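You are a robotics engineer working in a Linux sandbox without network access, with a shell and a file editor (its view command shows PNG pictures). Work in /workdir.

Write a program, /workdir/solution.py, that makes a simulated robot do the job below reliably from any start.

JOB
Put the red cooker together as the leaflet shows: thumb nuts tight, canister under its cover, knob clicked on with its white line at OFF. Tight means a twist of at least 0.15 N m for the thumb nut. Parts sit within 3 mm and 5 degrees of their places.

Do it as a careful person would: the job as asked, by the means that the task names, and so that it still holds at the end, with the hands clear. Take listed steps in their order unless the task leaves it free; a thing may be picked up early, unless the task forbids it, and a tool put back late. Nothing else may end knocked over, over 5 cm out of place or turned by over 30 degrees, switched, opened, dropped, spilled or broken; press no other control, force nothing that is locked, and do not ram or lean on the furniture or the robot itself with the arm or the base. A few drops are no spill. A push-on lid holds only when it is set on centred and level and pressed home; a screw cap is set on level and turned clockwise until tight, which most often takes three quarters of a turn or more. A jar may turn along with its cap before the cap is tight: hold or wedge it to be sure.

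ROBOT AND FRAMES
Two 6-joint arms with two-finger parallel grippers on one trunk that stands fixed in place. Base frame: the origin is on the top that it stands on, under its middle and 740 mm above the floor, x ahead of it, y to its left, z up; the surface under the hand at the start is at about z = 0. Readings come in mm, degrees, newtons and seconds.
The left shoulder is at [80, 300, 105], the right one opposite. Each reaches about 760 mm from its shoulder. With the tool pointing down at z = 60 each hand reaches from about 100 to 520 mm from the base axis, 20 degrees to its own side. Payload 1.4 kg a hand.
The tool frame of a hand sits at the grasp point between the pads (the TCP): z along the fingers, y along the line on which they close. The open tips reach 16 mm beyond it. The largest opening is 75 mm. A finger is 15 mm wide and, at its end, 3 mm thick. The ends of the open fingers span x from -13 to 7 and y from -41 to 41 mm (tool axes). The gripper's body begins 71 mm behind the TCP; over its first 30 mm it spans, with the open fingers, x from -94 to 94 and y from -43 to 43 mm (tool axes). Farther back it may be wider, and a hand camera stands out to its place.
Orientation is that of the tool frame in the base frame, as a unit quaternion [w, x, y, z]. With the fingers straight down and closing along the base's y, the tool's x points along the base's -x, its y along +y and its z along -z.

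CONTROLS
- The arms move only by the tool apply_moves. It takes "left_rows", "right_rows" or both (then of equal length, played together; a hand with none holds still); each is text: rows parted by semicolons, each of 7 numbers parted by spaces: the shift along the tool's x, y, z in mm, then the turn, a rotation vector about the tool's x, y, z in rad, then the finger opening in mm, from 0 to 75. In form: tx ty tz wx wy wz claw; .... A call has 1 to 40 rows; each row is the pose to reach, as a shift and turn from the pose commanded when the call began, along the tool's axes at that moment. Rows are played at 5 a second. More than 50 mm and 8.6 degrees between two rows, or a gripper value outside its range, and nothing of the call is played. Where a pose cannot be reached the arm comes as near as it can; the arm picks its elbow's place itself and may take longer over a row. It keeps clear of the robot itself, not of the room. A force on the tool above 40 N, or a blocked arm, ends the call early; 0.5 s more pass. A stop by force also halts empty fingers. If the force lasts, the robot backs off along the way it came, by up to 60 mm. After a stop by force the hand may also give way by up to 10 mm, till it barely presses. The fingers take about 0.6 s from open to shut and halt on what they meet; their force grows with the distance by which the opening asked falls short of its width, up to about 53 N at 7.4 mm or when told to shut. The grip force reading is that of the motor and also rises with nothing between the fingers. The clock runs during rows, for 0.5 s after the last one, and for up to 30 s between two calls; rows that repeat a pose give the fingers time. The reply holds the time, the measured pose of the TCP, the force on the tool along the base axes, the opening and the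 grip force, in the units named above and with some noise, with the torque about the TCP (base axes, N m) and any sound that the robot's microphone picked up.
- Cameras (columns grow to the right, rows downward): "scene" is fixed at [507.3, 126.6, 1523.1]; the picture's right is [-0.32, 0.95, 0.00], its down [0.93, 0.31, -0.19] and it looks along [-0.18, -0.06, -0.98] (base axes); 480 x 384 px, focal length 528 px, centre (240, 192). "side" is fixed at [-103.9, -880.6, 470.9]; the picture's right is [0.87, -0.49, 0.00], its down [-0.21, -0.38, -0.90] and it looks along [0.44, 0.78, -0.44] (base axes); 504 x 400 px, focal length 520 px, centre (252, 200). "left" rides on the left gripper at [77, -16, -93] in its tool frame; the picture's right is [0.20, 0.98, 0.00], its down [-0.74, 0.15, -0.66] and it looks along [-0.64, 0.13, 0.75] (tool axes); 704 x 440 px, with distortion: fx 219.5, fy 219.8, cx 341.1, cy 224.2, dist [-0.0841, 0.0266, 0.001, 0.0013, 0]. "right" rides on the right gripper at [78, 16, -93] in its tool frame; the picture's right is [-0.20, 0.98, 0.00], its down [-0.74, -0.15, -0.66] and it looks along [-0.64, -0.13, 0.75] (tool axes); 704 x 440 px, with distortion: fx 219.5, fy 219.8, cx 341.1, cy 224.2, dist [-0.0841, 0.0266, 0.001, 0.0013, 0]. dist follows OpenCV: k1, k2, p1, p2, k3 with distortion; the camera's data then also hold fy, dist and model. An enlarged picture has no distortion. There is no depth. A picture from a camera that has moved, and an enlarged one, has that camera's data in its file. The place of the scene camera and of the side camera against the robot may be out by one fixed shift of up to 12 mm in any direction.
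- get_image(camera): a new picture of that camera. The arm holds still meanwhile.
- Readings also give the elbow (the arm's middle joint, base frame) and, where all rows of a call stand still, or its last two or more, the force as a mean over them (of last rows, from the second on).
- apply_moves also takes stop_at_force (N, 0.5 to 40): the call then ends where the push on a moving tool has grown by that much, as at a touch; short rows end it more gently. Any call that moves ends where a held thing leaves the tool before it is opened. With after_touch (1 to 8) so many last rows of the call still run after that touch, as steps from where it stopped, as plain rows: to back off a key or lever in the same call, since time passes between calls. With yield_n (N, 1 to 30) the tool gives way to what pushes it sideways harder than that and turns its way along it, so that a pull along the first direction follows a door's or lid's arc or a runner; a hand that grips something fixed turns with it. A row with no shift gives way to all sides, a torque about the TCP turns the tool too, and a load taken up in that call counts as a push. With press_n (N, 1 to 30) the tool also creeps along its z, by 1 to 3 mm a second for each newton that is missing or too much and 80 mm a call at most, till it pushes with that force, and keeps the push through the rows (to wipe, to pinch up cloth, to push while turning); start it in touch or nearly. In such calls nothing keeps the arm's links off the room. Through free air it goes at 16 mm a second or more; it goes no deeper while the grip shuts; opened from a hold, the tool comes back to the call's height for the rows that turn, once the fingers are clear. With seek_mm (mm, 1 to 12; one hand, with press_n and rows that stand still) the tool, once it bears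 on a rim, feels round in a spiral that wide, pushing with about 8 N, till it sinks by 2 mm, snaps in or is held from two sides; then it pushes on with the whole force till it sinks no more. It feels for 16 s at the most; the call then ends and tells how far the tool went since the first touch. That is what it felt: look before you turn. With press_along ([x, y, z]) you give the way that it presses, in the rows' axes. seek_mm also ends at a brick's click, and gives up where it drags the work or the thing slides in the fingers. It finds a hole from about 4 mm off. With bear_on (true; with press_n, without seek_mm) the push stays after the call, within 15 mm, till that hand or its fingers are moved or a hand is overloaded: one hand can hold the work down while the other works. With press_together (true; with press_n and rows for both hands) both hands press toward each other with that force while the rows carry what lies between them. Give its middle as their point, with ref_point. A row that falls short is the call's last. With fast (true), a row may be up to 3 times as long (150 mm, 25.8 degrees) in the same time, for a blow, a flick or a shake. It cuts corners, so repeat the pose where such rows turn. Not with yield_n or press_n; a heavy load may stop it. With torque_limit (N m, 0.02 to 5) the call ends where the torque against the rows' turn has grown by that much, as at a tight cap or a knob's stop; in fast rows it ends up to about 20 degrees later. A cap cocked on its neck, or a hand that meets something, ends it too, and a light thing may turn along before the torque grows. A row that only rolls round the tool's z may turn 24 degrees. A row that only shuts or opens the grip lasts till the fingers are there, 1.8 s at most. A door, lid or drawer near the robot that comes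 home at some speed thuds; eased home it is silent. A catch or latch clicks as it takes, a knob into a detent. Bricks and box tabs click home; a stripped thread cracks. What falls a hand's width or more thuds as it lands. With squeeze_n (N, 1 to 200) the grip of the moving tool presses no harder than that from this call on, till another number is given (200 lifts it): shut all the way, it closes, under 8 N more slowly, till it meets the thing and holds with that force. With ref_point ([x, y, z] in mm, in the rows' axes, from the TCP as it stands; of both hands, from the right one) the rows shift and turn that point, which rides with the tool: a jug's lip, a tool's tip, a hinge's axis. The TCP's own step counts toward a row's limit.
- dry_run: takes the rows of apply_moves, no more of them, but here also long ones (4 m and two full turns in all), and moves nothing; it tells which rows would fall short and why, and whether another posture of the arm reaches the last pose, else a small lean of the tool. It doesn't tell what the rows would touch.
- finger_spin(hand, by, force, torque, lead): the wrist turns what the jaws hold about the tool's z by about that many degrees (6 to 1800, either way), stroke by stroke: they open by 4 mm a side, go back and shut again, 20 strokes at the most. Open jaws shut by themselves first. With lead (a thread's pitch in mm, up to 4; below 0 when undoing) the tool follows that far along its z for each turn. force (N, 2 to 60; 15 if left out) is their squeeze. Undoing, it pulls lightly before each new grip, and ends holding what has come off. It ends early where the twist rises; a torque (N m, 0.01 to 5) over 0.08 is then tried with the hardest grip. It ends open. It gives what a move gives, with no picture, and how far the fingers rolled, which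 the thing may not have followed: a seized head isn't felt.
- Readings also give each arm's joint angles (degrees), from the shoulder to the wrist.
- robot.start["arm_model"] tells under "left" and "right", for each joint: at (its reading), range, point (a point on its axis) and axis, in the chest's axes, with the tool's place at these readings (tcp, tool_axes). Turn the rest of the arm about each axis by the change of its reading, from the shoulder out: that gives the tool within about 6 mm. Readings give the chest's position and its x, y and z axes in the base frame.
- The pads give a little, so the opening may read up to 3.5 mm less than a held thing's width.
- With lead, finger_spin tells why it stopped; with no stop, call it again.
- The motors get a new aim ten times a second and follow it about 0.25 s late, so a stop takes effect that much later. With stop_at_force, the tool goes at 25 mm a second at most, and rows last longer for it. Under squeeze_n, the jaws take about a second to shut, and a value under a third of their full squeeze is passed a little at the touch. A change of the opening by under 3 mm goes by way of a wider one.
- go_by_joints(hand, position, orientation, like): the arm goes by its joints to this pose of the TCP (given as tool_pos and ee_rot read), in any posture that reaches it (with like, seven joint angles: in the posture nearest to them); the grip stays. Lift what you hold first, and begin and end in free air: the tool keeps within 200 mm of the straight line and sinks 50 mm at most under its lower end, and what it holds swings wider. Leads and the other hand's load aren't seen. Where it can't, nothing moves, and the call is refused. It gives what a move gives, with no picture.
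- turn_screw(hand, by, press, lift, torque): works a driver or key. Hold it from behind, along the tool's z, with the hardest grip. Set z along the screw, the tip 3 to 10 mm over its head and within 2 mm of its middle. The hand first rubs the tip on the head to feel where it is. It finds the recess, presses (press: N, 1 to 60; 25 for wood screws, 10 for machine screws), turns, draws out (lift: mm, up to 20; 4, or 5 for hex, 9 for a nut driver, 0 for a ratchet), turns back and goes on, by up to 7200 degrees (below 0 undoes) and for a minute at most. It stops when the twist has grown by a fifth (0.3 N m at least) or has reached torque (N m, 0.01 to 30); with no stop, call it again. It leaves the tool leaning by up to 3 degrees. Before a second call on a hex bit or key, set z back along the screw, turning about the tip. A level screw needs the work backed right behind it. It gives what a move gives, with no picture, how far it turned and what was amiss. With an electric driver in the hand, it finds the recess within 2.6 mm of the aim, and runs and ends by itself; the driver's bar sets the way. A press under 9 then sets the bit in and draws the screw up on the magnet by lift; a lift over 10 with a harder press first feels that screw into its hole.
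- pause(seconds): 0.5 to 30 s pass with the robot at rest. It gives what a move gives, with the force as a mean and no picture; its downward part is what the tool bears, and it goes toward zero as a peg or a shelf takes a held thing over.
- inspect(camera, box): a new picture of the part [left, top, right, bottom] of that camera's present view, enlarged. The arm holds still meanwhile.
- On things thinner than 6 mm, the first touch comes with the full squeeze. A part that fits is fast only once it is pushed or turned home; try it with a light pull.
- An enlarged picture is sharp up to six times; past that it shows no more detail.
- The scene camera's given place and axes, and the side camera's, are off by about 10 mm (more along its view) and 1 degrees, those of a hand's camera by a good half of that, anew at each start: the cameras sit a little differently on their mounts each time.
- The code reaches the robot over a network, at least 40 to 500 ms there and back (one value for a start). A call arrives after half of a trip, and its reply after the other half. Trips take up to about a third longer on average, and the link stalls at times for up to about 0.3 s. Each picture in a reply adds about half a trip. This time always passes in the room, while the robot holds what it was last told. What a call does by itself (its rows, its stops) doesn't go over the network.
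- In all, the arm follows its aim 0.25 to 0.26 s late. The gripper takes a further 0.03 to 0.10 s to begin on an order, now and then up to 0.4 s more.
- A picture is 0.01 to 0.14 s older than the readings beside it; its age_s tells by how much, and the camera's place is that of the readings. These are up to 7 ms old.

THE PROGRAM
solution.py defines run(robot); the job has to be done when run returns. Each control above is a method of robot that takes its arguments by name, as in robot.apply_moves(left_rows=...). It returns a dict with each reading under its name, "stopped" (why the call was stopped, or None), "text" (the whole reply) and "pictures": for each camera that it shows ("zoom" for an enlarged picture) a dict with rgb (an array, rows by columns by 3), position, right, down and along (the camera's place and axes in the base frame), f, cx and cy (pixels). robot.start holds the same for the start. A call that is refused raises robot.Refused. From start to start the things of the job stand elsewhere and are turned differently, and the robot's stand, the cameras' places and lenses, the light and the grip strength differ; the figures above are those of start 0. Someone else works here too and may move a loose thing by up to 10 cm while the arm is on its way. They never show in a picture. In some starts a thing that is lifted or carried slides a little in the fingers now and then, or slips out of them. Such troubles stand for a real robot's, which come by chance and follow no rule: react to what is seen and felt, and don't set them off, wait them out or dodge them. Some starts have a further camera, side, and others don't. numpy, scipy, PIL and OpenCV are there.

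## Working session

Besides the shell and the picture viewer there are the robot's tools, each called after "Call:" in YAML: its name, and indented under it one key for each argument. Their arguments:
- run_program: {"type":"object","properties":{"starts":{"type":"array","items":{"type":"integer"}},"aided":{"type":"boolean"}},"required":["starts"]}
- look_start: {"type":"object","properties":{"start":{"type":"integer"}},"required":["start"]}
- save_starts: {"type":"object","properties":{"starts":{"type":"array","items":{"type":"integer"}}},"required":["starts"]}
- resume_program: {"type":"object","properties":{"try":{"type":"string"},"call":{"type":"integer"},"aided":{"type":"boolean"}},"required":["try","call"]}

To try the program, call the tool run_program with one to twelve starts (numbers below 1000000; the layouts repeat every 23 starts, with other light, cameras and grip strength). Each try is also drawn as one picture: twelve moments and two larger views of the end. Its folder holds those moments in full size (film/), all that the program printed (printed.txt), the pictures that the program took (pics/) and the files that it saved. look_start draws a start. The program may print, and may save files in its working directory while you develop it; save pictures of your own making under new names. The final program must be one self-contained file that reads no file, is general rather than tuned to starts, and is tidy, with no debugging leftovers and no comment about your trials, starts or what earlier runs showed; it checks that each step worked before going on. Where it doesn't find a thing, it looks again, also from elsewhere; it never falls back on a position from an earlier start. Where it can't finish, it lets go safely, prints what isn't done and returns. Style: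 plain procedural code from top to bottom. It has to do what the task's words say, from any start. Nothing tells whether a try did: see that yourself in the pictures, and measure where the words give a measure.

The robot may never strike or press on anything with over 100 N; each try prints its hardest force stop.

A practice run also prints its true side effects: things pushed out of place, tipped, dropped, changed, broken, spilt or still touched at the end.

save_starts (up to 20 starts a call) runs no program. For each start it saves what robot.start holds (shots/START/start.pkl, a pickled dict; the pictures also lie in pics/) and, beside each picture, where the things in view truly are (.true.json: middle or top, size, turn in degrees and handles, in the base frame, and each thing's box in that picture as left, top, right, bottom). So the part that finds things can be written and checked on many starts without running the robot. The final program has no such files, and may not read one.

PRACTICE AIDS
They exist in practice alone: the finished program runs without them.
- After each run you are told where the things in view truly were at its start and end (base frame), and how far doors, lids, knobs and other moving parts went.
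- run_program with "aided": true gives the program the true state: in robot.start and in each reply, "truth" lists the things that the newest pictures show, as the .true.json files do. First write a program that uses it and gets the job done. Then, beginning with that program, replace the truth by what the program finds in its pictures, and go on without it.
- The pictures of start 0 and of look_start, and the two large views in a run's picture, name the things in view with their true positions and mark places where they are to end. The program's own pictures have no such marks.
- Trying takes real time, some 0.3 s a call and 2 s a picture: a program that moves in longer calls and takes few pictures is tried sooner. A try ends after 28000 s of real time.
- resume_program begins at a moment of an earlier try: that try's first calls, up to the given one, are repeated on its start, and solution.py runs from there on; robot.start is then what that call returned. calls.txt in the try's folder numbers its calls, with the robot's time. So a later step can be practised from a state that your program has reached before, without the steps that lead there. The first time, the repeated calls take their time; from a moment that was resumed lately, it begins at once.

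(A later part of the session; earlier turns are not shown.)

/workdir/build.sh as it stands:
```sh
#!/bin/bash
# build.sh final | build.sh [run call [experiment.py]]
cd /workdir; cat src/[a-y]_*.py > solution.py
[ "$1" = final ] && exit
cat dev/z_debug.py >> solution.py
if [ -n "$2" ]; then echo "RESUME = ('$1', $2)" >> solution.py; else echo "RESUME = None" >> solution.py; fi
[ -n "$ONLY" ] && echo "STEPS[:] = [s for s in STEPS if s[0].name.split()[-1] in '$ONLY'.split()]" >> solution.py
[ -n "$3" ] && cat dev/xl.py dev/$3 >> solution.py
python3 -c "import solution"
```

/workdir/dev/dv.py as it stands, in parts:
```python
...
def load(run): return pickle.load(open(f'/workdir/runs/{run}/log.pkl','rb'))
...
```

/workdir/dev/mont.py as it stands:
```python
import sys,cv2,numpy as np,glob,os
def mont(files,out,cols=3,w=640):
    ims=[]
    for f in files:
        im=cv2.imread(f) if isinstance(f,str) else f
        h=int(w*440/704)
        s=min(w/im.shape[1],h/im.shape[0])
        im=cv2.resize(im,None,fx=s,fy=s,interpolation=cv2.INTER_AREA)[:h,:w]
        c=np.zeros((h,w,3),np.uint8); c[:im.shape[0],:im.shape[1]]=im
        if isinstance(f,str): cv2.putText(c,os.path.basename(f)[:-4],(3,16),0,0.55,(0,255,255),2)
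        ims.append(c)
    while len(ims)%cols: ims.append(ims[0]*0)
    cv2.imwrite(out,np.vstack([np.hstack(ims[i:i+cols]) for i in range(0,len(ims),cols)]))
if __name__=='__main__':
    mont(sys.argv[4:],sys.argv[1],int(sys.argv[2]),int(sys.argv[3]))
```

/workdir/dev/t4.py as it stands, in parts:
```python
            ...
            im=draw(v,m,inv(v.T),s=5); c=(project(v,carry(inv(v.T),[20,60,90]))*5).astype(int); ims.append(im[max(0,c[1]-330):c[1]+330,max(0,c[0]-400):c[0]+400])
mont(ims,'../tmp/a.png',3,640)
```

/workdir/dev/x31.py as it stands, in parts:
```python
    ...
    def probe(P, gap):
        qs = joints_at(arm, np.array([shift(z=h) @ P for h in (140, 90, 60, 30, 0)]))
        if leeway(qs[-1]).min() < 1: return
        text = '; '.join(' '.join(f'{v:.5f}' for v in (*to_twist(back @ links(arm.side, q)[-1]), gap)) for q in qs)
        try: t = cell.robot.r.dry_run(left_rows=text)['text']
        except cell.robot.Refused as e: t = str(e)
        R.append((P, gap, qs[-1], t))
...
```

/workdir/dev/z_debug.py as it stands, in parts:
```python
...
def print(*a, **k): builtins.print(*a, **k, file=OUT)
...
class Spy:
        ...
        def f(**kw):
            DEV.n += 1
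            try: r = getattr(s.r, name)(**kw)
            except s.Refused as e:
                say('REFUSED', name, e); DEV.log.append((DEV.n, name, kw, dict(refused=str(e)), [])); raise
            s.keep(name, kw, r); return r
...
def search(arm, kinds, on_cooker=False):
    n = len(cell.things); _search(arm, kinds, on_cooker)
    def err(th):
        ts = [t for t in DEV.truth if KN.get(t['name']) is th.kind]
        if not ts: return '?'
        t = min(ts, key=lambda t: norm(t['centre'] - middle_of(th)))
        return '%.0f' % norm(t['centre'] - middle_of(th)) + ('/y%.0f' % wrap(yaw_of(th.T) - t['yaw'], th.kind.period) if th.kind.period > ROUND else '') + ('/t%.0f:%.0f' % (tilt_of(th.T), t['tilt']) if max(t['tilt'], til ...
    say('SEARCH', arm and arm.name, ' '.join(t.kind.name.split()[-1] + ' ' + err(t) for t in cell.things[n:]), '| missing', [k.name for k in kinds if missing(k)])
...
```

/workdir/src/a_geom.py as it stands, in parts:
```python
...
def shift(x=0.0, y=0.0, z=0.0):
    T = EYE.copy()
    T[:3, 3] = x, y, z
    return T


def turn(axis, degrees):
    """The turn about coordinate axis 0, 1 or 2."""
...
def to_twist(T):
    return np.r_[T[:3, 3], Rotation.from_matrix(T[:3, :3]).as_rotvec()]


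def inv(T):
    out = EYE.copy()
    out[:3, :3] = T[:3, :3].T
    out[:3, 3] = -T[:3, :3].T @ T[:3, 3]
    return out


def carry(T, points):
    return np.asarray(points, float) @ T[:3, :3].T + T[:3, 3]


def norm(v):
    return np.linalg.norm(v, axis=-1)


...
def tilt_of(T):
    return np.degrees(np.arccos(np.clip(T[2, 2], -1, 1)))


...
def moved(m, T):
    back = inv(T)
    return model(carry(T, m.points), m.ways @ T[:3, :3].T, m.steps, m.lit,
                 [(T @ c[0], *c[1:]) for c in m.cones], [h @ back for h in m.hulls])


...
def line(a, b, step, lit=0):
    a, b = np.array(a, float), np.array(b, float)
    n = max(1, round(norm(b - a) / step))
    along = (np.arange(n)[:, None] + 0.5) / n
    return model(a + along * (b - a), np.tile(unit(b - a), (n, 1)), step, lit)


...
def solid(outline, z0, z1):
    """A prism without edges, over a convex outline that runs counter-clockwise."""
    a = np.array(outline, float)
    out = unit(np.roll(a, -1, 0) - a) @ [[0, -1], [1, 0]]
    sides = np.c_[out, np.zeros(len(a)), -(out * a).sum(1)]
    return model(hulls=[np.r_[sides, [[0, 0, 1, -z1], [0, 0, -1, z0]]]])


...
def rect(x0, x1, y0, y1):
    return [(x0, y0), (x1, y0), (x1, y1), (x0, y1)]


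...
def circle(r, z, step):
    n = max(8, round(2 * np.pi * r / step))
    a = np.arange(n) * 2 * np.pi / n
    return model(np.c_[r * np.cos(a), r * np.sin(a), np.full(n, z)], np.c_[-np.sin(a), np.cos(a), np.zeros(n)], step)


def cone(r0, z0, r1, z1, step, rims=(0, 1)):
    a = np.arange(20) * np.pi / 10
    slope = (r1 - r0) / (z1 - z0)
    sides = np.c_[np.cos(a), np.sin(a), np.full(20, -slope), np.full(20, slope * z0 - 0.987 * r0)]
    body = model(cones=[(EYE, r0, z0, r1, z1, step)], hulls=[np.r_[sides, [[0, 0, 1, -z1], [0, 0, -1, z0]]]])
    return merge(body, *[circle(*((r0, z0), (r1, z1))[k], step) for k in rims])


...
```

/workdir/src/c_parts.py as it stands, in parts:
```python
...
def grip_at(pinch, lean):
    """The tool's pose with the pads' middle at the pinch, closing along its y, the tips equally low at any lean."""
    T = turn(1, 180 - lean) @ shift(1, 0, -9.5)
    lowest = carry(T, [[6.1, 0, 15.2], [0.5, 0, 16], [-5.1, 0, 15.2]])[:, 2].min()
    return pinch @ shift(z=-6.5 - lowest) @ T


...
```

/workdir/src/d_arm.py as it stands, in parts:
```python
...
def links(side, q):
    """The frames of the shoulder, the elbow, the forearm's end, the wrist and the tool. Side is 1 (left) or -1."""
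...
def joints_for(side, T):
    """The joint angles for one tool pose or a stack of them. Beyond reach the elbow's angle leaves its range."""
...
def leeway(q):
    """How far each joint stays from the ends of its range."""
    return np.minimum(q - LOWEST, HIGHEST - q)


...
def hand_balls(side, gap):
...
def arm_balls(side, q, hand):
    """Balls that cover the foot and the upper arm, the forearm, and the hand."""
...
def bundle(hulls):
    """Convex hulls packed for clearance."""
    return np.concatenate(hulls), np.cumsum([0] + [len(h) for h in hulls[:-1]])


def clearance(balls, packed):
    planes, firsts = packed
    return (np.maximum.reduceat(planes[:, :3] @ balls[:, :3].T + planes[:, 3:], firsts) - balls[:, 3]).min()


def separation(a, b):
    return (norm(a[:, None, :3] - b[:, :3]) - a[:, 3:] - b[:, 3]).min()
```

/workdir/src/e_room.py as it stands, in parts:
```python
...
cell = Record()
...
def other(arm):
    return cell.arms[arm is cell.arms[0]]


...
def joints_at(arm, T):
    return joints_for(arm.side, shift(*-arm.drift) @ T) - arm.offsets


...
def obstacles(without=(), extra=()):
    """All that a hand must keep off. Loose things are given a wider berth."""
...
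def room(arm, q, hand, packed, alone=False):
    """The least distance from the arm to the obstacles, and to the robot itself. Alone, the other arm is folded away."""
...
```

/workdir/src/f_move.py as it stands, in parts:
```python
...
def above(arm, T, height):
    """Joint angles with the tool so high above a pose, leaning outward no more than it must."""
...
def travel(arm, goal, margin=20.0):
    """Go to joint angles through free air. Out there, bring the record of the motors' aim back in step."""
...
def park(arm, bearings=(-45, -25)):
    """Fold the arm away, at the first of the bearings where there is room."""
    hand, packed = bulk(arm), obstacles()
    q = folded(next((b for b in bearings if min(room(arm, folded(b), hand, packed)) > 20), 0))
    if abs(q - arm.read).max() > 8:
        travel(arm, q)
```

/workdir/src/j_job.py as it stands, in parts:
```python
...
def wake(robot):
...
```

```bash
cd /workdir/dev && python3 - <<'E'
from dv import *
import re
R=pickle.load(open('../runs/024_start14/probe.pkl','rb'))
print(R[10][3][:900]); 
def st(t):
    m=re.findall(r'row (\d)[^;]*?(meet [\w\' ]+|limit|reach)[^;]*; short by ([\d.]+)',t)
    return ' '.join('%s:%s:%s'%(a,b.split()[-1],c) for a,b,c in m) or t[:30]
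for P,gap,q,t in R:
    p=carry(P,[0,0,9.5])
    if abs(p[0]-33)<2.5 and abs(p[1]-166)<2.5: print(q.round(),'tilt %.0f'%(180-tilt_of(P)),st(t))
E
```

```text
left hand would fall short: row 1, 2, 3, 4, 5 (row 1: joint 4 at its end (1 is at the shoulder); short by 85.0 mm and 45.0 degrees; another posture of the arm reaches the last pose)
[ 46.  11. 144.  59.  59.  36.] tilt 45 left hand would fall short: ro
[ 34.   2. 155.  54.  55.  44.] tilt 45 left hand would fall short: ro
[ 20. -11. 165.  53.  52.  51.] tilt 45 left hand would fall short: ro
[ -0. -28. 173.  62.  52.  50.] tilt 45 left hand would fall short: ro
[144.  19. 134.  66. 115. -27.] tilt 45 left hand would fall short: ro
[133.  25. 126.  71. 109. -20.] tilt 45 left hand would fall short: ro
[122.  29. 120.  75. 103. -13.] tilt 45 left hand would fall short: ro
[111.  31. 116.  77.  96.  -6.] tilt 45 left hand would fall short: ro
[101.  32. 115.  78.  90.   0.] tilt 45 left hand would fall short: ro
[ 90.  31. 116.  77.  83.   7.] tilt 45 left hand would fall short: ro
[ 79.  28. 121.  74.  76.  14.] tilt 45 left hand would fall short: ro
[ 69.  24. 127.  70.  70.  21.] tilt 45 left hand would fall short: ro
[ 58.  19. 135.  65.  64.  29.] tilt 45 left hand would fall short: ro
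[ 54.  -6. 148.  57.  66.  50.] tilt 30 left hand would fall short: ro
[ 45. -18. 156.  56.  63.  62.] tilt 30 left hand would fall short: ro
[ 38. -35. 164.  59.  61.  76.] tilt 30 left hand would fall short: ro
[ 35. -61. 169.  70.  60.  96.] tilt 30 left hand would fall short: ro
[139.   4. 139.  61. 109. -37.] tilt 30 left hand would fall short: ro
[129.  10. 133.  64. 105. -27.] tilt 30 left hand would fall short: ro
[120.  14. 128.  67. 100. -18.] tilt 30 left hand would fall short: ro
[110.  16. 125.  69.  95.  -8.] tilt 30 left hand would fall short: ro
[101.  17. 124.  69.  90.   1.] tilt 30 left hand would fall short: ro
[ 91.  16. 125.  69.  84.  10.] tilt 30 left hand would fall short: ro
[ 82.  13. 128.  67.  79.  19.] tilt 30 left hand would fall short: ro
[ 72.   9. 134.  64.  75.  29.] tilt 30 left hand would fall short: ro
[ 63.   3. 140.  60.  70.  39.] tilt 30 left hand would fall short: ro
[ 66. -20. 150.  57.  76.  65.] tilt 15 left hand would fall short: ro
[ 62. -31. 155.  58.  75.  82.] tilt 15 left hand would fall short: ro
[ 63. -44. 160.  61.  75. 103.] tilt 15 left hand would fall short: ro
[ 140.  -42.  159.   60.  105. -100.] tilt 15 left hand would fall short: ro
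[140. -29. 154.  58. 105. -79.] tilt 15 left hand would fall short: ro
[136. -19. 149.  57. 103. -63.] tilt 15 left hand would fall short: ro
[130. -11. 144.  57. 101. -49.] tilt 15 left hand would fall short: ro
[124.  -6. 139.  58.  99. -35.] tilt 15 left hand would fall short: ro
[116.  -2. 136.  60.  96. -23.] tilt 15 left hand would fall short: ro
[109.   1. 134.  60.  93. -11.] tilt 15 left hand would fall short: ro
[101.   1. 133.  61.  90.   1.] tilt 15 left hand would fall short: ro
[ 93.   0. 134.  60.  87.  13.] tilt 15 left hand would fall short: ro
[ 85.  -2. 136.  59.  84.  25.] tilt 15 left hand would fall short: ro
[ 78.  -6. 140.  58.  81.  37.] tilt 15 left hand would fall short: ro
[ 71. -12. 145.  57.  78.  50.] tilt 15 left hand would fall short: ro
[ 83. -28. 150.  58.  90.  83.] tilt 0 left hand would fall short: ro
[ 84. -33. 152.  61.  90. 104.] tilt 0 left hand would fall short: ro
[ 119.  -32.  152.   61.   90. -101.] tilt 0 left hand would fall short: ro
[119. -28. 150.  58.  90. -81.] tilt 0 left hand would fall short: ro
[118. -24. 147.  56.  90. -62.] tilt 0 left hand would fall short: ro
[114. -20. 146.  55.  90. -46.] tilt 0 4:body:24.0
[110. -18. 144.  54.  90. -30.] tilt 0 5:body:8.0
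[106. -16. 143.  53.  90. -14.] tilt 0 4:body:23.0
[101. -16. 143.  53.  90.   1.] tilt 0 4:body:18.0
[ 96. -17. 143.  53.  90.  16.] tilt 0 every row is in reach
[ 92. -18. 144.  54.  90.  32.] tilt 0 4:body:26.0
[ 88. -21. 146.  55.  90.  48.] tilt 0 left hand would fall short: ro
[ 85. -24. 148.  56.  90.  65.] tilt 0 left hand would fall short: ro
[103. -27. 148.  63. 105. 104.] tilt 15 left hand would fall short: ro
[ 100.  -27.  148.   62.   75. -101.] tilt 15 left hand would fall short: ro
[100. -30. 149.  58.  75. -80.] tilt 15 left hand would fall short: ro
[100. -32. 150.  54.  77. -59.] tilt 15 4:body:24.0
[100. -34. 151.  51.  80. -39.] tilt 15 5:body:28.0
[101. -35. 152.  49.  85. -19.] tilt 15 3:body:25.0
[101. -35. 152.  48.  90.   1.] tilt 15 3:body:25.0
[102. -35. 152.  49.  96.  21.] tilt 15 5:body:26.0
[103. -33. 151.  51. 100.  42.] tilt 15 4:body:27.0
[103. -32. 150.  55. 103.  62.] tilt 15 4:body:28.0
[103. -29. 149.  58. 105.  83.] tilt 15 left hand would fall short: ro
[  80.  -26.  149.   63.   61. -102.] tilt 30 left hand would fall short: ro
[ 80. -36. 153.  57.  60. -79.] tilt 30 4:body:30.0
[ 83. -46. 157.  52.  65. -53.] tilt 30 4:body:24.0
[ 91. -55. 160.  48.  76. -26.] tilt 30 2:body:23.0
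[102. -58. 160.  47.  91.   2.] tilt 30 2:body:24.0
[113. -54. 159.  49. 106.  30.] tilt 30 4:body:32.0
[120. -45. 157.  52. 116.  57.] tilt 30 4:body:26.0
[123. -34. 153.  58. 120.  82.] tilt 30 4:body:27.0
[123. -24. 148.  64. 119. 105.] tilt 30 left hand would fall short: ro
```

```bash
cd /workdir/dev && python3 - <<'E'
from dv import *
import re
R=pickle.load(open('../runs/024_start14/probe.pkl','rb'))
def st(t):
    m=re.search(r'short: row ([\d, ]+) \(row (\d): (.*?); short by ([\d.]+)',t)
    return 'OK' if not m else m[1].replace(', ','')+('b' if 'body' in m[3] else 'j' if 'joint' in m[3] else m[3])+m[4][:-2]+('*' if 'another posture' in t else '')+('L' if 'lean' in t else '')
o={}
for i,(P,gap,q,t) in enumerate(R):
    p=carry(P,[0,0,9.5])
    if abs(p[0]-33)<2.5 and abs(p[1]-166)<2.5: o.setdefault(round(np.degrees(np.arcsin(-P[2,0]))),[]).append('%d:%s'%(q[5],st(t)))
    else: o.setdefault(('x',round(p[0]/30)*30,gap),[]).append('%d:%s'%(round(p[1]/10)*10,st(t)))
for k,v in o.items(): print(k,' '.join(v))
print(set(re.sub(r'[\d.]+','#',t)[-130:] for *_,t in R))
E
```

```text
-45 36:1245j82 44:12345j82 51:12345j84 50:12345j81 -27:12345j93 -20:12345j92* -12:12345j92 -6:12345j91 0:12345j89 7:12345j87 13:12345j85* 21:12345j83 28:1245j83
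-30 49:145j82 61:12345j83 75:12345j84 96:12345j80 -37:12345j86 -27:12345j89* -17:12345j89 -8:12345j89 0:12345j88 9:125j87 18:1245j86 28:1245j85 38:145j84
-15 65:145j82 81:1345j79 103:12345j76 -99:12345j39 -79:1345j56 -62:145j74 -48:145j81 -35:145j83* -23:12345j84 -10:12345j84 0:1345j83 12:15j85 24:145j86 37:145j84 50:145j82
0 83:145j51 103:1345j58 -100:1345j44 -80:145j39 -62:145j27 -45:45b24 -29:5b8 -14:45b23 1:45b18 16:OK 31:45b26 47:145j32 64:145j46
15 103:145j35 -100:145j40 -79:145j15 -59:45b24 -38:5b28 -18:345b25 1:345b25 21:5b26 41:45b27 62:45b28 82:145j17
30 -101:145j27 -78:45b30 -52:45b24 -25:2345b23 1:2345b24 29:45b32 56:45b26 82:45b27 104:145j25
('x', 0, 70) 110:12345b4 130:12345b7 150:45b14 170:45b16 190:1345j86 210:1345j110 230:12345j129
('x', 0, 10) 110:12345b4 130:12345b7 150:45b14 170:45b16 190:1345j86 210:1345j110 230:12345j129
('x', 30, 70) 110:5b22 130:5b32 150:45b4 170:45b23 190:1345j68 210:12345j85 230:12345j104
('x', 30, 10) 110:5b22 130:5b32 150:45b4 170:45b23 190:1345j68 210:12345j85 230:12345j104
('x', 60, 70) 110:45b32 130:OK 150:45b5 170:45b26 190:1345j46 210:12345j65 230:12345j85
('x', 60, 10) 110:45b32 130:OK 150:45b5 170:45b26 190:1345j46 210:12345j65 230:12345j85
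('x', 90, 70) 110:OK 130:OK 150:5b26 170:45b26 190:1345j26 210:1345j55 230:12345j77
('x', 90, 10) 110:OK 130:OK 150:5b26 170:45b26 190:1345j26 210:1345j55 230:12345j77
('x', 120, 70) 110:OK 130:OK 150:5b4 170:45b15 190:45b33 210:1345j41 230:12345j62
('x', 120, 10) 110:OK 130:OK 150:5b4 170:45b15 190:45b33 210:1345j41 230:12345j62
('x', 150, 70) 110:OK 130:OK 150:OK 170:5b17 190:45b16 210:45b31 230:1345j58
('x', 150, 10) 110:OK 130:OK 150:OK 170:5b17 190:45b16 210:45b31 230:1345j58
('x', 180, 70) 110:OK 130:OK 150:OK 170:OK 190:OK 210:5b32 230:45b17
('x', 180, 10) 110:OK 130:OK 150:OK 170:OK 190:OK 210:5b32 230:45b17
{'grees; no clear posture reaches the last pose from here; it does with the tool turned by [-#, -#, -#] degrees about the base axes)', ", #, # (row #: the arm would meet the robot's body; short by # mm and # degrees; no clear posture reaches the last pose from here)", "w #, # (row #: the arm would meet the robot's body; short by # mm and # degrees; no clear posture reaches the last pose from here)", ' (row #: joint # at its end (# is at the shoulder); short by # mm and # degrees; no clear posture reaches the last pose from here)', ' (row #: joint # at its end (# is at the shoulder); short by # mm and # degrees; another posture of the arm reaches the last pose)', ' degrees; no clear posture reaches the last pose from here; it does with the tool turned by [#, #, #] degrees about the base axes)', 'every row is in reach', 'egrees; no clear posture reaches the last pose from here; it does with the tool turned by [-#, -#, #] degrees about the base axes)', 'degrees; no clear posture reaches the last pose from here; it does with the tool turned by [#, -#, #] degrees about the base axes)', 'degrees; no clear posture reaches the last pose from here; it does with the tool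 turned by [-#, #, #] degrees about the base axes)', 'egrees; no clear posture reaches the last pose from here; it does with the tool turned by [#, -#, -#] degrees about the base axes)', 'degrees; no clear posture reaches the last pose from here; it does with the tool turned by [#, #, -#] degrees about the base axes)'}
```

```bash
cd /workdir && cat > dev/x31.py <<'E'
def _run(robot):
    wake(robot)
    for arm in cell.arms: park(arm, [0])
    arm = cell.arms[0]; arm.gap = 75
    park(other(arm), [0]); R = []; rnd = np.random.default_rng(1)
    for home, box, n in (((130, 140), (-20, 130, 90, 200), 500), ((130, 470), (0, 150, 410, 500), 150), ((140, -130), (0, 120, -200, -90), 250)):
        travel(arm, joints_at(arm, shift(*home, 150) @ turn(2, np.degrees(np.arctan2(home[1] - 300, home[0] - 60))) @ turn(1, 165)))
        back = inv(links(arm.side, arm.aim)[-1]); n += len(R)
        while len(R) < n:
            P = shift(rnd.uniform(*box[:2]), rnd.uniform(*box[2:]), rnd.choice([0, 0, rnd.uniform(0, 60)])) @ turn(2, rnd.uniform(0, 360)) @ grip_at(shift(z=10.5), rnd.normal(0, 18))
            q = joints_at(arm, P)
            if leeway(q).min() < 2 or min(room(arm, q, hand_balls(1, 40), obstacles(), True)) < -6: continue
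            up = above(arm, P, 110 - P[2, 3])
            qs = list(np.linspace(arm.aim, up, 3)[1:]) + list(np.linspace(up, q, 5)[1:])
            text = '; '.join(' '.join(f'{v:.5f}' for v in (*to_twist(back @ links(arm.side, q)[-1]), 70)) for q in qs)
            try: t = cell.robot.r.dry_run(left_rows=text)['text']
            except cell.robot.Refused as e: t = str(e)
            R.append((P, qs, t))
    pickle.dump(R, open('probe.pkl', 'wb'))
E
./build.sh "" "" x31.py
```

```text
(no output)
```

Call:
run_program:
  starts: [14]
  aided: true

```text
start 14: the program ran to its end; ended at 342 s after 907 calls; force stops 0; side effects: none; picture: runs/025_start14/film.png
truly, at the start (base frame, mm): red cooker middle [360.0, 27.0, 42.0], turned -91.0 degrees; drip pan middle [413.0, 469.0, 19.0], turned 93.0 degrees; burner base middle [209.0, 449.0, 21.0], turned 110.0 degrees; flame ring middle [33.0, 166.0, 7.0], turned -14.0 degrees; burner cap middle [249.0, 300.0, 16.0], turned 81.0 degrees; pot prong middle [262.0, -188.0, 34.0], turned 178.0 degrees; pot prong middle [260.0, -235.0, 34.0], turned 178.0 degrees; pot prong middle [258.0, -282.0, 34.0], turned 178.0 degrees; pot prong middle [257.0, -328.0, 34.0], turned 178.0 degrees; blue gas canister middle [429.0, -206.0, 37.0], turned -92.0 degrees; canister cover middle [425.0, -309.0, 21.0], turned -92.0 degrees; thumb nut middle [409.0, -491.0, 9.0], turned 41.0 degrees; thumb nut middle [460.0, -495.0, 9.0], turned -170.0 degrees; control knob middle [273.0, -508.0, 13.0], turned -52.0 degrees; slotted draining board middle [361.0, -291.0, 13.0], turned -92.0 degrees; grey draining board middle [375.0, 353.0, 4.0], turned -90.0 degrees
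truly, at the end (base frame, mm): red cooker middle [360.0, 27.0, 42.0], turned -91.0 degrees; drip pan middle [413.0, 469.0, 19.0], turned 93.0 degrees; burner base middle [209.0, 449.0, 21.0], turned 110.0 degrees; flame ring middle [33.0, 166.0, 7.0], turned -14.0 degrees; burner cap middle [249.0, 300.0, 16.0], turned 81.0 degrees; pot prong middle [262.0, -188.0, 34.0], turned 178.0 degrees; pot prong middle [260.0, -235.0, 34.0], turned 178.0 degrees; pot prong middle [258.0, -282.0, 34.0], turned 178.0 degrees; pot prong middle [257.0, -328.0, 34.0], turned 178.0 degrees; blue gas canister middle [429.0, -206.0, 37.0], turned -92.0 degrees; canister cover middle [425.0, -309.0, 21.0], turned -92.0 degrees; thumb nut middle [409.0, -491.0, 9.0], turned 41.0 degrees; thumb nut middle [460.0, -495.0, 9.0], turned -170.0 degrees; control knob middle [273.0, -508.0, 13.0], turned -52.0 degrees; slotted draining board middle [361.0, -291.0, 13.0], turned -92.0 degrees
```

```bash
cd /workdir/dev && cat > p6.py <<'E'
from dv import *
import re,collections
R=pickle.load(open('../runs/025_start14/probe.pkl','rb'))
print(collections.Counter(re.sub(r'[-\d.,\[\]]+ ?','',t)[:200] for *_,t in R).most_common(8))
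X=[];Y=[];Q=[]
parts=[bundle(cone(56,0,56,65,9).hulls),bundle([h for y in (300,-300) for h in solid(rect(20,100,y-104,y+104),0,8).hulls]),bundle(cone(40,0,40,130,9).hulls),bundle(moved(cone(30,0,80,800,9),shift(z=110)@turn(1,-20)).hulls)]
for P,qs,t in R:
    m=re.search(r'short: row ([\d, ]+) \(row (\d): (.*?); short by ([\d.]+)',t)
    if m and 'body' not in m[3]: continue
    for k,q in enumerate(qs):
        if k<2: continue
        bad=bool(m) and str(k+1) in m[1]
        if m and k+1>int(m[2]) and bad: continue
        foot,fore,hand=arm_balls(1,q,hand_balls(1,75))
        X.append([separation(foot[:2],hand),separation(foot[2:3],hand),separation(foot[3:],hand)]+[clearance(np.r_[fore,hand],p) for p in parts]+list(links(1,q)[-1][:3,3])); Y.append(bad); Q.append(q)
X=np.array(X);Y=np.array(Y); print(len(Y),Y.sum()); pickle.dump((X,Y,Q),open('../tmp/body.pkl','wb'))
im=np.full((900,1500,3),255,np.uint8)
for i,(a,b,sa,sb) in enumerate([(8,7,1.0,2.),(8,9,1.0,2.),(7,9,2,2)]):
    for x,y in sorted(zip(X.tolist(),Y),key=lambda p:p[1]):
        u=(x[a]+220)*2 if a==8 else None
        if i<2: cv2.circle(im,(int(u),int(380-x[b]*2+450*i)),3,(0,0,255) if y else (0,170,0),-1)
for y in range(-200,501,100): cv2.putText(im,str(y),(2*(y+220)-15,890),0,.6,(0,0,0),1); cv2.line(im,(2*(y+220),0),(2*(y+220),900),(200,200,200))
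for i in (0,1):
  for v in (0,50,100,150): cv2.putText(im,'xz'[i]+str(v),(0,380-2*v+450*i),0,.6,(0,0,0),1); cv2.line(im,(0,380-2*v+450*i),(1500,380-2*v+450*i),(200,200,200))
cv2.imwrite('../tmp/a.png',im)
for j,n in enumerate('base shoulder upper polefoot plate pole pole2'.split()):
    print(n,[ '%d:%d/%d'%(lo,Y[(X[:,j]>=lo)&(X[:,j]<lo+10)].sum(),((X[:,j]>=lo)&(X[:,j]<lo+10)).sum()) for lo in range(-20,70,10)])
E
python3 p6.py
```

```text
[('every row is in reach', 579), ("left hand would fall short: row (row : the arm would meet the robot's body; short by mm and degrees; no clear posture reaches the last pose from here; it does with the tool turned by degrees about the", 161), ("left hand would fall short: row (row : the arm would meet the robot's body; short by mm and degrees; no clear posture reaches the last pose from here)", 137), ("left hand would fall short: row (row : the arm would meet the robot's body; short by mm and degrees; another posture of the arm reaches the last pose)", 18), ('left hand would fall short: row (row : the arm would meet the other arm; short by mm and degrees; no clear posture reaches the last pose from here)', 4), ('left hand would fall short: row (row : the arm would meet the other arm; short by mm and degrees; no clear posture reaches the last pose from here; it does with the tool turned by degrees about the ba', 1)]
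3205 297
base ['-20:0/0', '-10:0/0', '0:0/0', '10:0/0', '20:1/1', '30:34/56', '40:74/172', '50:84/318', '60:17/322']
shoulder ['-20:45/75', '-10:67/249', '0:63/326', '10:26/334', '20:8/284', '30:2/305', '40:5/255', '50:6/193', '60:7/155']
upper ['-20:0/0', '-10:0/0', '0:0/3', '10:1/10', '20:16/85', '30:64/304', '40:53/324', '50:39/401', '60:31/358']
polefoot ['-20:14/17', '-10:21/91', '0:9/215', '10:14/277', '20:36/365', '30:44/435', '40:51/405', '50:36/325', '60:18/200']
plate ['-20:0/0', '-10:4/6', '0:24/49', '10:68/235', '20:28/264', '30:66/442', '40:86/623', '50:10/418', '60:9/860']
pole ['-20:12/34', '-10:18/141', '0:9/228', '10:36/381', '20:23/327', '30:33/384', '40:29/364', '50:38/250', '60:28/207']
pole2 ['-20:0/21', '-10:14/105', '0:21/249', '10:29/282', '20:55/419', '30:20/311', '40:20/292', '50:26/245', '60:27/236']
```

View /workdir/tmp/a.png

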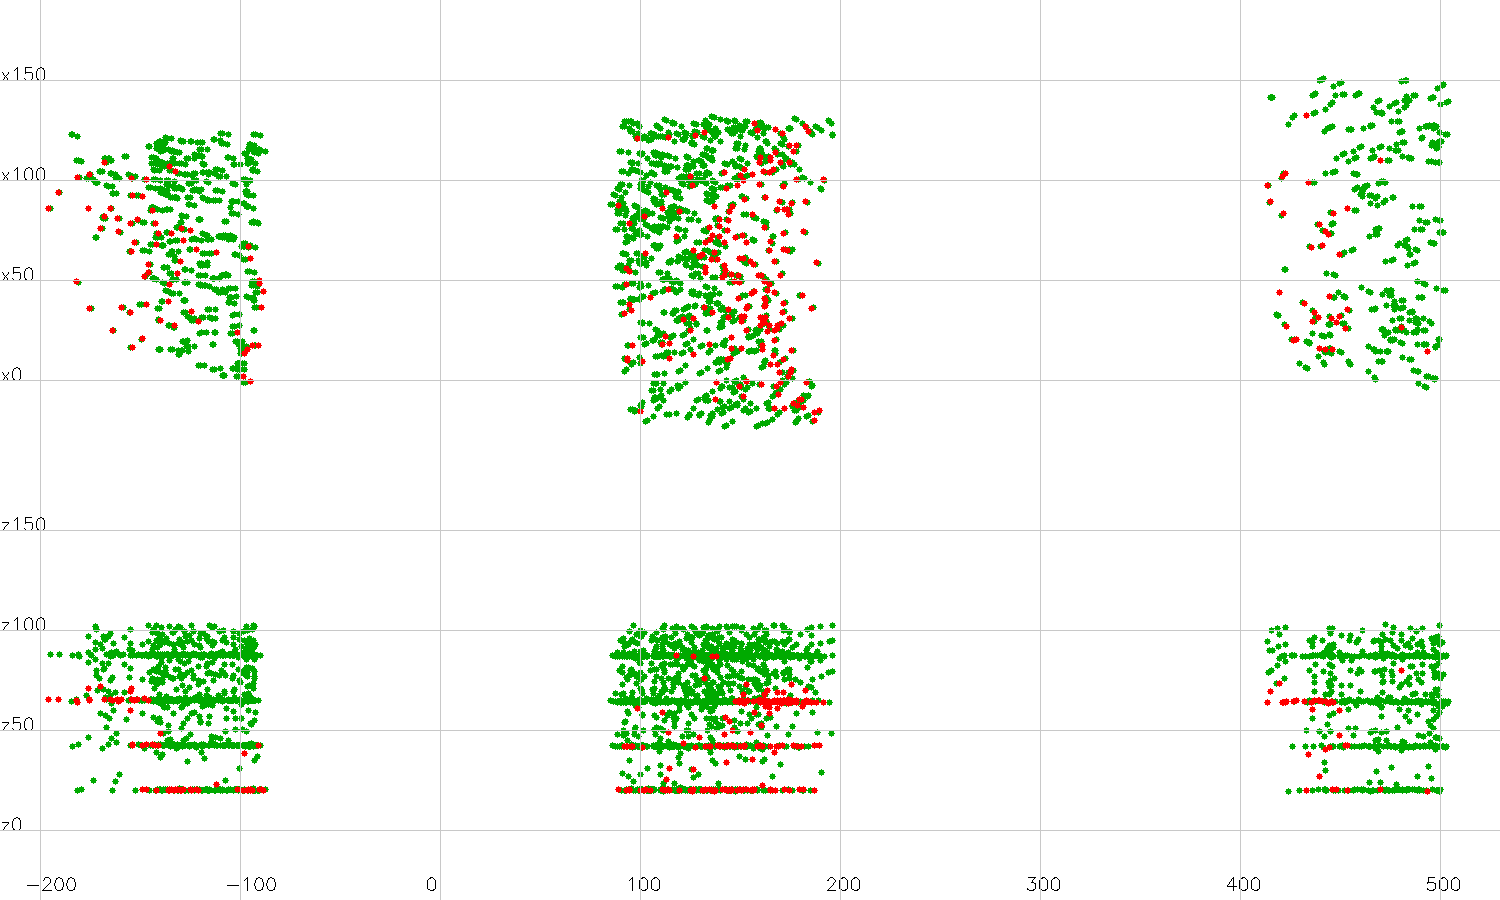

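```bash
cd /workdir/dev && cat > p7.py <<'E'
from dv import *
from scipy.optimize import minimize
X,Y,Q=pickle.load(open('../tmp/body.pkl','rb')); T=np.array([links(1,q)[-1] for q in Q])
k=(X[:,3]>5)&(X[:,5]>5); print(k.sum(),Y[k].sum()); T=T[k];Y0=Y[k];X0=X[k]; Q0=np.array(Q)[k]
def boxd(P,hx,hy,H,cx=60):
    d=np.stack([abs(P[...,0]-cx)-hx,abs(abs(P[...,1])-300)-hy,P[...,2]-H],-1)
    return norm(np.maximum(d,0))+np.minimum(d.max(-1),0)
def err(d):
    o=np.argsort(d); c=np.cumsum(~Y0[o])+Y0.sum()-np.cumsum(Y0[o]); i=c.argmin(); return c[i],round(d[o][i],1)
for gap in (0,40,75,95):
    B=hand_balls(1,gap); P=np.einsum('nij,bj->nbi',T[:,:3,:3],B[:,:3])+T[:,None,:3,3]
    res=sorted((err((boxd(P,hx,hy,H)-B[:,3]).min(1)),hx,hy,H) for hx in (10,20,30,40) for hy in (80,90,104,115) for H in (8,25,40,50,60,70))
    print(gap,res[:4])
B=hand_balls(1,75); P=np.einsum('nij,bj->nbi',T[:,:3,:3],B[:,:3])+T[:,None,:3,3]
E
python3 p7.py
```

```text
2827 257
0 [((np.int64(193), np.float64(41.2)), 10, 115, 25), ((np.int64(196), np.float64(30.8)), 10, 115, 40), ((np.int64(198), np.float64(25.8)), 20, 115, 40), ((np.int64(202), np.float64(24.5)), 30, 115, 40)]
40 [((np.int64(115), np.float64(8.3)), 30, 115, 50), ((np.int64(115), np.float64(17.3)), 20, 115, 40), ((np.int64(120), np.float64(12.9)), 20, 115, 50), ((np.int64(121), np.float64(28.2)), 10, 104, 40)]
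75 [((np.int64(77), np.float64(26.0)), 10, 90, 40), ((np.int64(88), np.float64(21.3)), 20, 90, 40), ((np.int64(89), np.float64(8.9)), 20, 104, 50), ((np.int64(89), np.float64(32.7)), 10, 80, 40)]
95 [((np.int64(84), np.float64(26.5)), 10, 80, 40), ((np.int64(96), np.float64(14.4)), 10, 90, 50), ((np.int64(100), np.float64(-3.5)), 30, 104, 60), ((np.int64(101), np.float64(11.0)), 20, 90, 50)]
```

```bash
cd /workdir/dev && cat >> p7.py <<'E'
F=np.stack([P[...,0]-60,abs(abs(P[...,1])-300),P[...,2]],-1)
def d1(v):
    return (norm(np.stack([F[...,0],np.maximum(F[...,1]-v[0],0),F[...,2]-v[1]],-1))-B[:,3]).min(1)-v[2]
def loss(f): return lambda v: np.minimum(np.logaddexp(0,f(v)*np.where(Y0,1,-1)/2),4).sum()
r=minimize(loss(d1),[80,20,50],method='Nelder-Mead'); print(r.x,r.fun,err(d1(r.x)))
def d2(v):
    H=np.array([[v[3],v[4],v[5],0],[v[3],-v[4],v[5],0],[v[6],v[7],v[8],v[9]],[v[6],-v[7],v[8],v[9]]]); p=np.einsum('nij,bj->nbi',T[:,:3,:3],H[:,:3])+T[:,None,:3,3]
    return (norm(np.stack([p[...,0]-60,np.maximum(abs(abs(p[...,1])-300)-v[0],0),p[...,2]-v[1]],-1))-H[:,3]).min(1)-v[2]
r2=minimize(loss(d2),[*r.x[:2],r.x[2]+15,0,40,0,-30,45,-40,10],method='Powell'); print(r2.x,r2.fun,err(d2(r2.x)))
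for d in d1(r.x),d2(r2.x):
    print([ '%d:%d/%d'%(lo,Y0[(d>=lo)&(d<lo+4)].sum(),((d>=lo)&(d<lo+4)).sum()) for lo in range(-20,40,4)])
print(np.c_[X0,Q0,d][(d>10)&Y0].round())
E
python3 p7.py | tail -n +6 | cut -c1-200 | head -40
```

```text
[74.46 27.42 45.15] 203.85223217475306 (np.int64(86), np.float64(1.4))
[ 72.14  33.06  59.8   -2.31  34.24  -3.96 -43.4   40.88 -40.71   4.9 ] 213.5682012937595 (np.int64(88), np.float64(-0.8))
['-20:8/8', '-16:17/17', '-12:30/31', '-8:68/74', '-4:76/110', '0:47/133', '4:3/158', '8:0/173', '12:1/185', '16:1/199', '20:0/203', '24:1/185', '28:1/196', '32:0/181', '36:0/171']
['-20:7/7', '-16:22/22', '-12:28/29', '-8:68/70', '-4:79/115', '0:36/114', '4:8/159', '8:4/171', '12:1/183', '16:1/193', '20:1/214', '24:1/195', '28:0/182', '32:0/177', '36:0/176']
[[  44.   18.   71.    6.   33.   22.   47.   33.   92.   42.  126.  -29.  153.   46.  112. -115.   10.]
 [  33.    8.   57.   68.   20.   83.   94.   87.  137.   19.   54.  -38.  158.   43.   51.  -64.   12.]
 [  44.   19.   69.   19.   28.   26.   42.    9.  101.   41.  137.  -27.  153.   46.  116. -107.   10.]
 [  52.   21.   74.   23.   33.   11.   15.  121.   99.   61.  111.  -24.  151.   49.  124.  -99.   16.]
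 [  32.  -19.   33.   49.   63.   57.   58.   34.  136.   87.   56.  -32.  145.   69.   63.   86.   11.]
 [  35.  -13.   41.   32.   63.   48.   44.   13.  127.   87.   65.  -32.  145.   65.   62.   93.   16.]
 [  37.  -22.   33.   74.   63.   51.   51.   72.  118.   87.   58.  -36.  143.   66.   74.  113.   26.]
 [  33.  -22.   36.  220.   56.  179.  205.   26.  481.   80. -127.  -36.  144.   64.   75.  115.   22.]]
```

```bash
cd /workdir/dev && cat > p8.py <<'E'
from dv import *
from scipy.optimize import minimize
X,Y,Q=pickle.load(open('../tmp/body.pkl','rb')); T=np.array([links(1,q)[-1] for q in Q])
k=(X[:,3]>15)&(X[:,5]>15)&(X[:,1]>-8)&(X[:,4]<75); T=T[k];Y0=Y[k]; print(k.sum(),Y0.sum())
def err(d):
    o=np.argsort(d); c=np.cumsum(~Y0[o])+Y0.sum()-np.cumsum(Y0[o]); i=c.argmin(); return int(c[i]),float(round(d[o][i],1))
def loss(f): return lambda v: np.minimum(np.logaddexp(0,f(v)*np.where(Y0,1,-1)/1.5),5).sum()
def pts(H,T): return np.einsum('nij,bj->nbi',T[:,:3,:3],H)+T[:,None,:3,3]
def boxd(P,hx,hy,H):
    d=np.stack([abs(P[...,0]-60)-hx,abs(abs(P[...,1])-300)-hy,P[...,2]-H],-1)
    return norm(np.maximum(d,0))+np.minimum(d.max(-1),0)
def fA(v,T=T):  # box base, finger capsules
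    H=np.concatenate([np.linspace([v[4],s*v[5],v[6]],[v[7],s*v[8],v[9]],6) for s in (1,-1)])
    return boxd(pts(H,T),*v[:3]).min(1)-v[3]
def fB(v,T=T):  # box base, slab
    H=np.concatenate([np.linspace([v[4],s*v[5],v[6]],[v[7],s*v[8],v[9]],4) for s in np.linspace(-1,1,7)])
    return boxd(pts(H,T),*v[:3]).min(1)-v[3]
def fC(v,T=T):  # capsule base, finger capsules
    H=np.concatenate([np.linspace([v[4],s*v[5],v[6]],[v[7],s*v[8],v[9]],6) for s in (1,-1)]); p=pts(H,T)
    return norm(np.stack([p[...,0]-60-v[0]+10,np.maximum(abs(abs(p[...,1])-300)-v[1],0),p[...,2]-v[2]],-1)).min(1)-v[3]
RT=np.array([shift(33,166,h)@turn(2,a)@grip_at(shift(z=10.5),0) for a in range(200,321,20) for h in (0,30,60)])
print(joints_for(1,RT)[::3,5].round())
for f in fA,fB,fC:
    best=min((minimize(loss(f),v0,method='L-BFGS-B',options=dict(eps=.05)) for v0 in ([10,85,35,45,0,40,0,-40,45,-40],[30,95,50,20,0,40,10,-60,45,-50],[10,70,30,65,-10,40,-10,-40,45,-40])),key=lambda r:r.fun)
    print(f.__name__,best.x.round(1),round(best.fun),err(f(best.x)),f(best.x,RT).reshape(-1,3).round().T.tolist())
E
python3 p8.py
```

```text
2286 177
[-46. -30. -14.   1.  16.  32.  48.]
fA [  6.8  79.8  41.9  47.9  -0.8  33.8  -3.7 -58.1  46.7 -53.1] 159 (64, -0.9) [[-9.0, 2.0, 14.0, 12.0, 0.0, -11.0, -20.0], [-7.0, 4.0, 15.0, 13.0, 2.0, -9.0, -17.0], [9.0, 18.0, 27.0, 25.0, 16.0, 8.0, 2.0]]
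fB [  8.2  81.8  43.1  45.5  -1.1  34.   -3.7 -57.   47.3 -52.9] 159 (66, -0.9) [[-9.0, 3.0, 9.0, 9.0, 1.0, -10.0, -19.0], [-7.0, 4.0, 10.0, 10.0, 2.0, -9.0, -17.0], [9.0, 18.0, 23.0, 23.0, 16.0, 8.0, 3.0]]
fC [ 10.5  71.1  35.8  59.1  -1.2  34.6  -4.5 -60.5  47.  -55.1] 164 (68, -0.2) [[-8.0, 4.0, 15.0, 11.0, -1.0, -12.0, -21.0], [-6.0, 5.0, 17.0, 13.0, 1.0, -10.0, -18.0], [11.0, 20.0, 29.0, 26.0, 16.0, 8.0, 2.0]]
```

```bash
cd /workdir/dev && python3 - <<'E'
s=open('p8.py').read().split('RT=')[0]
exec(s)
def cyl(p,r,H):
    d=np.stack([np.hypot(p[...,0]-60,abs(p[...,1])-300)-r,p[...,2]-H],-1); return norm(np.maximum(d,0))+np.minimum(d.max(-1),0)
def fD(v,T=T):
    H=np.concatenate([np.linspace([v[3],s*v[4],v[5]],[v[6],s*v[7],v[8]],6) for s in (1,-1)])
    return cyl(pts(H,T),*v[:2]).min(1)-v[2]
B=hand_balls(1,75)
def fE(v,T=T): return (cyl(pts(B[:,:3],T),*v[:2])-B[:,3]).min(1)-v[2]
RT=np.array([shift(33,166,h)@turn(2,a)@grip_at(shift(z=10.5),0) for a in range(200,321,20) for h in (0,30,60)])
for f,n in (fD,9),(fE,3):
    best=min((minimize(loss(f),v0[:n],method='L-BFGS-B',options=dict(eps=.05)) for v0 in ([55,0,110,0,40,0,-40,45,-40],[110,40,45,0,40,10,-60,45,-50],[10,-20,150,-10,40,-10,-40,45,-40])),key=lambda r:r.fun)
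    print(f.__name__,best.x.round(1),round(best.fun),err(f(best.x)),f(best.x,RT).reshape(-1,3).round().T.tolist())
# lowest free / highest blocked height of the nearer finger, drawn in plan
X,Y,Q=pickle.load(open('../tmp/body.pkl','rb')); im=np.full((700,1500,3),255,np.uint8)
for x,y,q in zip(X,Y,Q):
    P=links(1,q)[-1]
    if P[1,3]<60 or P[1,3]>300 or P[2,2]>-.94: continue
    for i,(lo,hi) in enumerate(((0,25),(38,47),(60,68))):
        if lo<P[2,3]<hi:
            u=lambda p:(int(500*i+(240-p[1])*2.8),int(560-p[0]*2.8))
            c=(0,0,255) if y else (0,170,0)
            cv2.circle(im,u(P[:3,3]),3,c,-1); cv2.line(im,u(P[:3,3]),u(carry(P,[6,0,0])),c,1)
            cv2.rectangle(im,u((20,196)),u((100,240)),(0,0,0))
cv2.imwrite('../tmp/a.png',im[150:])
E
```

```text
2286 177
fD [100.6  81.   -4.3  -4.7  57.3  -7.9 -55.5  68.3 -60.3] 419 (128, -1.5) [[-1.0, 18.0, 38.0, 54.0, 35.0, 15.0, -3.0], [-1.0, 18.0, 38.0, 54.0, 35.0, 15.0, -3.0], [11.0, 19.0, 38.0, 55.0, 36.0, 17.0, 11.0]]
fE [146.6  96.1 -42.2] 431 (147, -2.3) [[-10.0, 0.0, 14.0, 26.0, 13.0, -2.0, -11.0], [-6.0, 3.0, 17.0, 29.0, 15.0, 2.0, -7.0], [10.0, 10.0, 17.0, 29.0, 15.0, 10.0, 10.0]]
```

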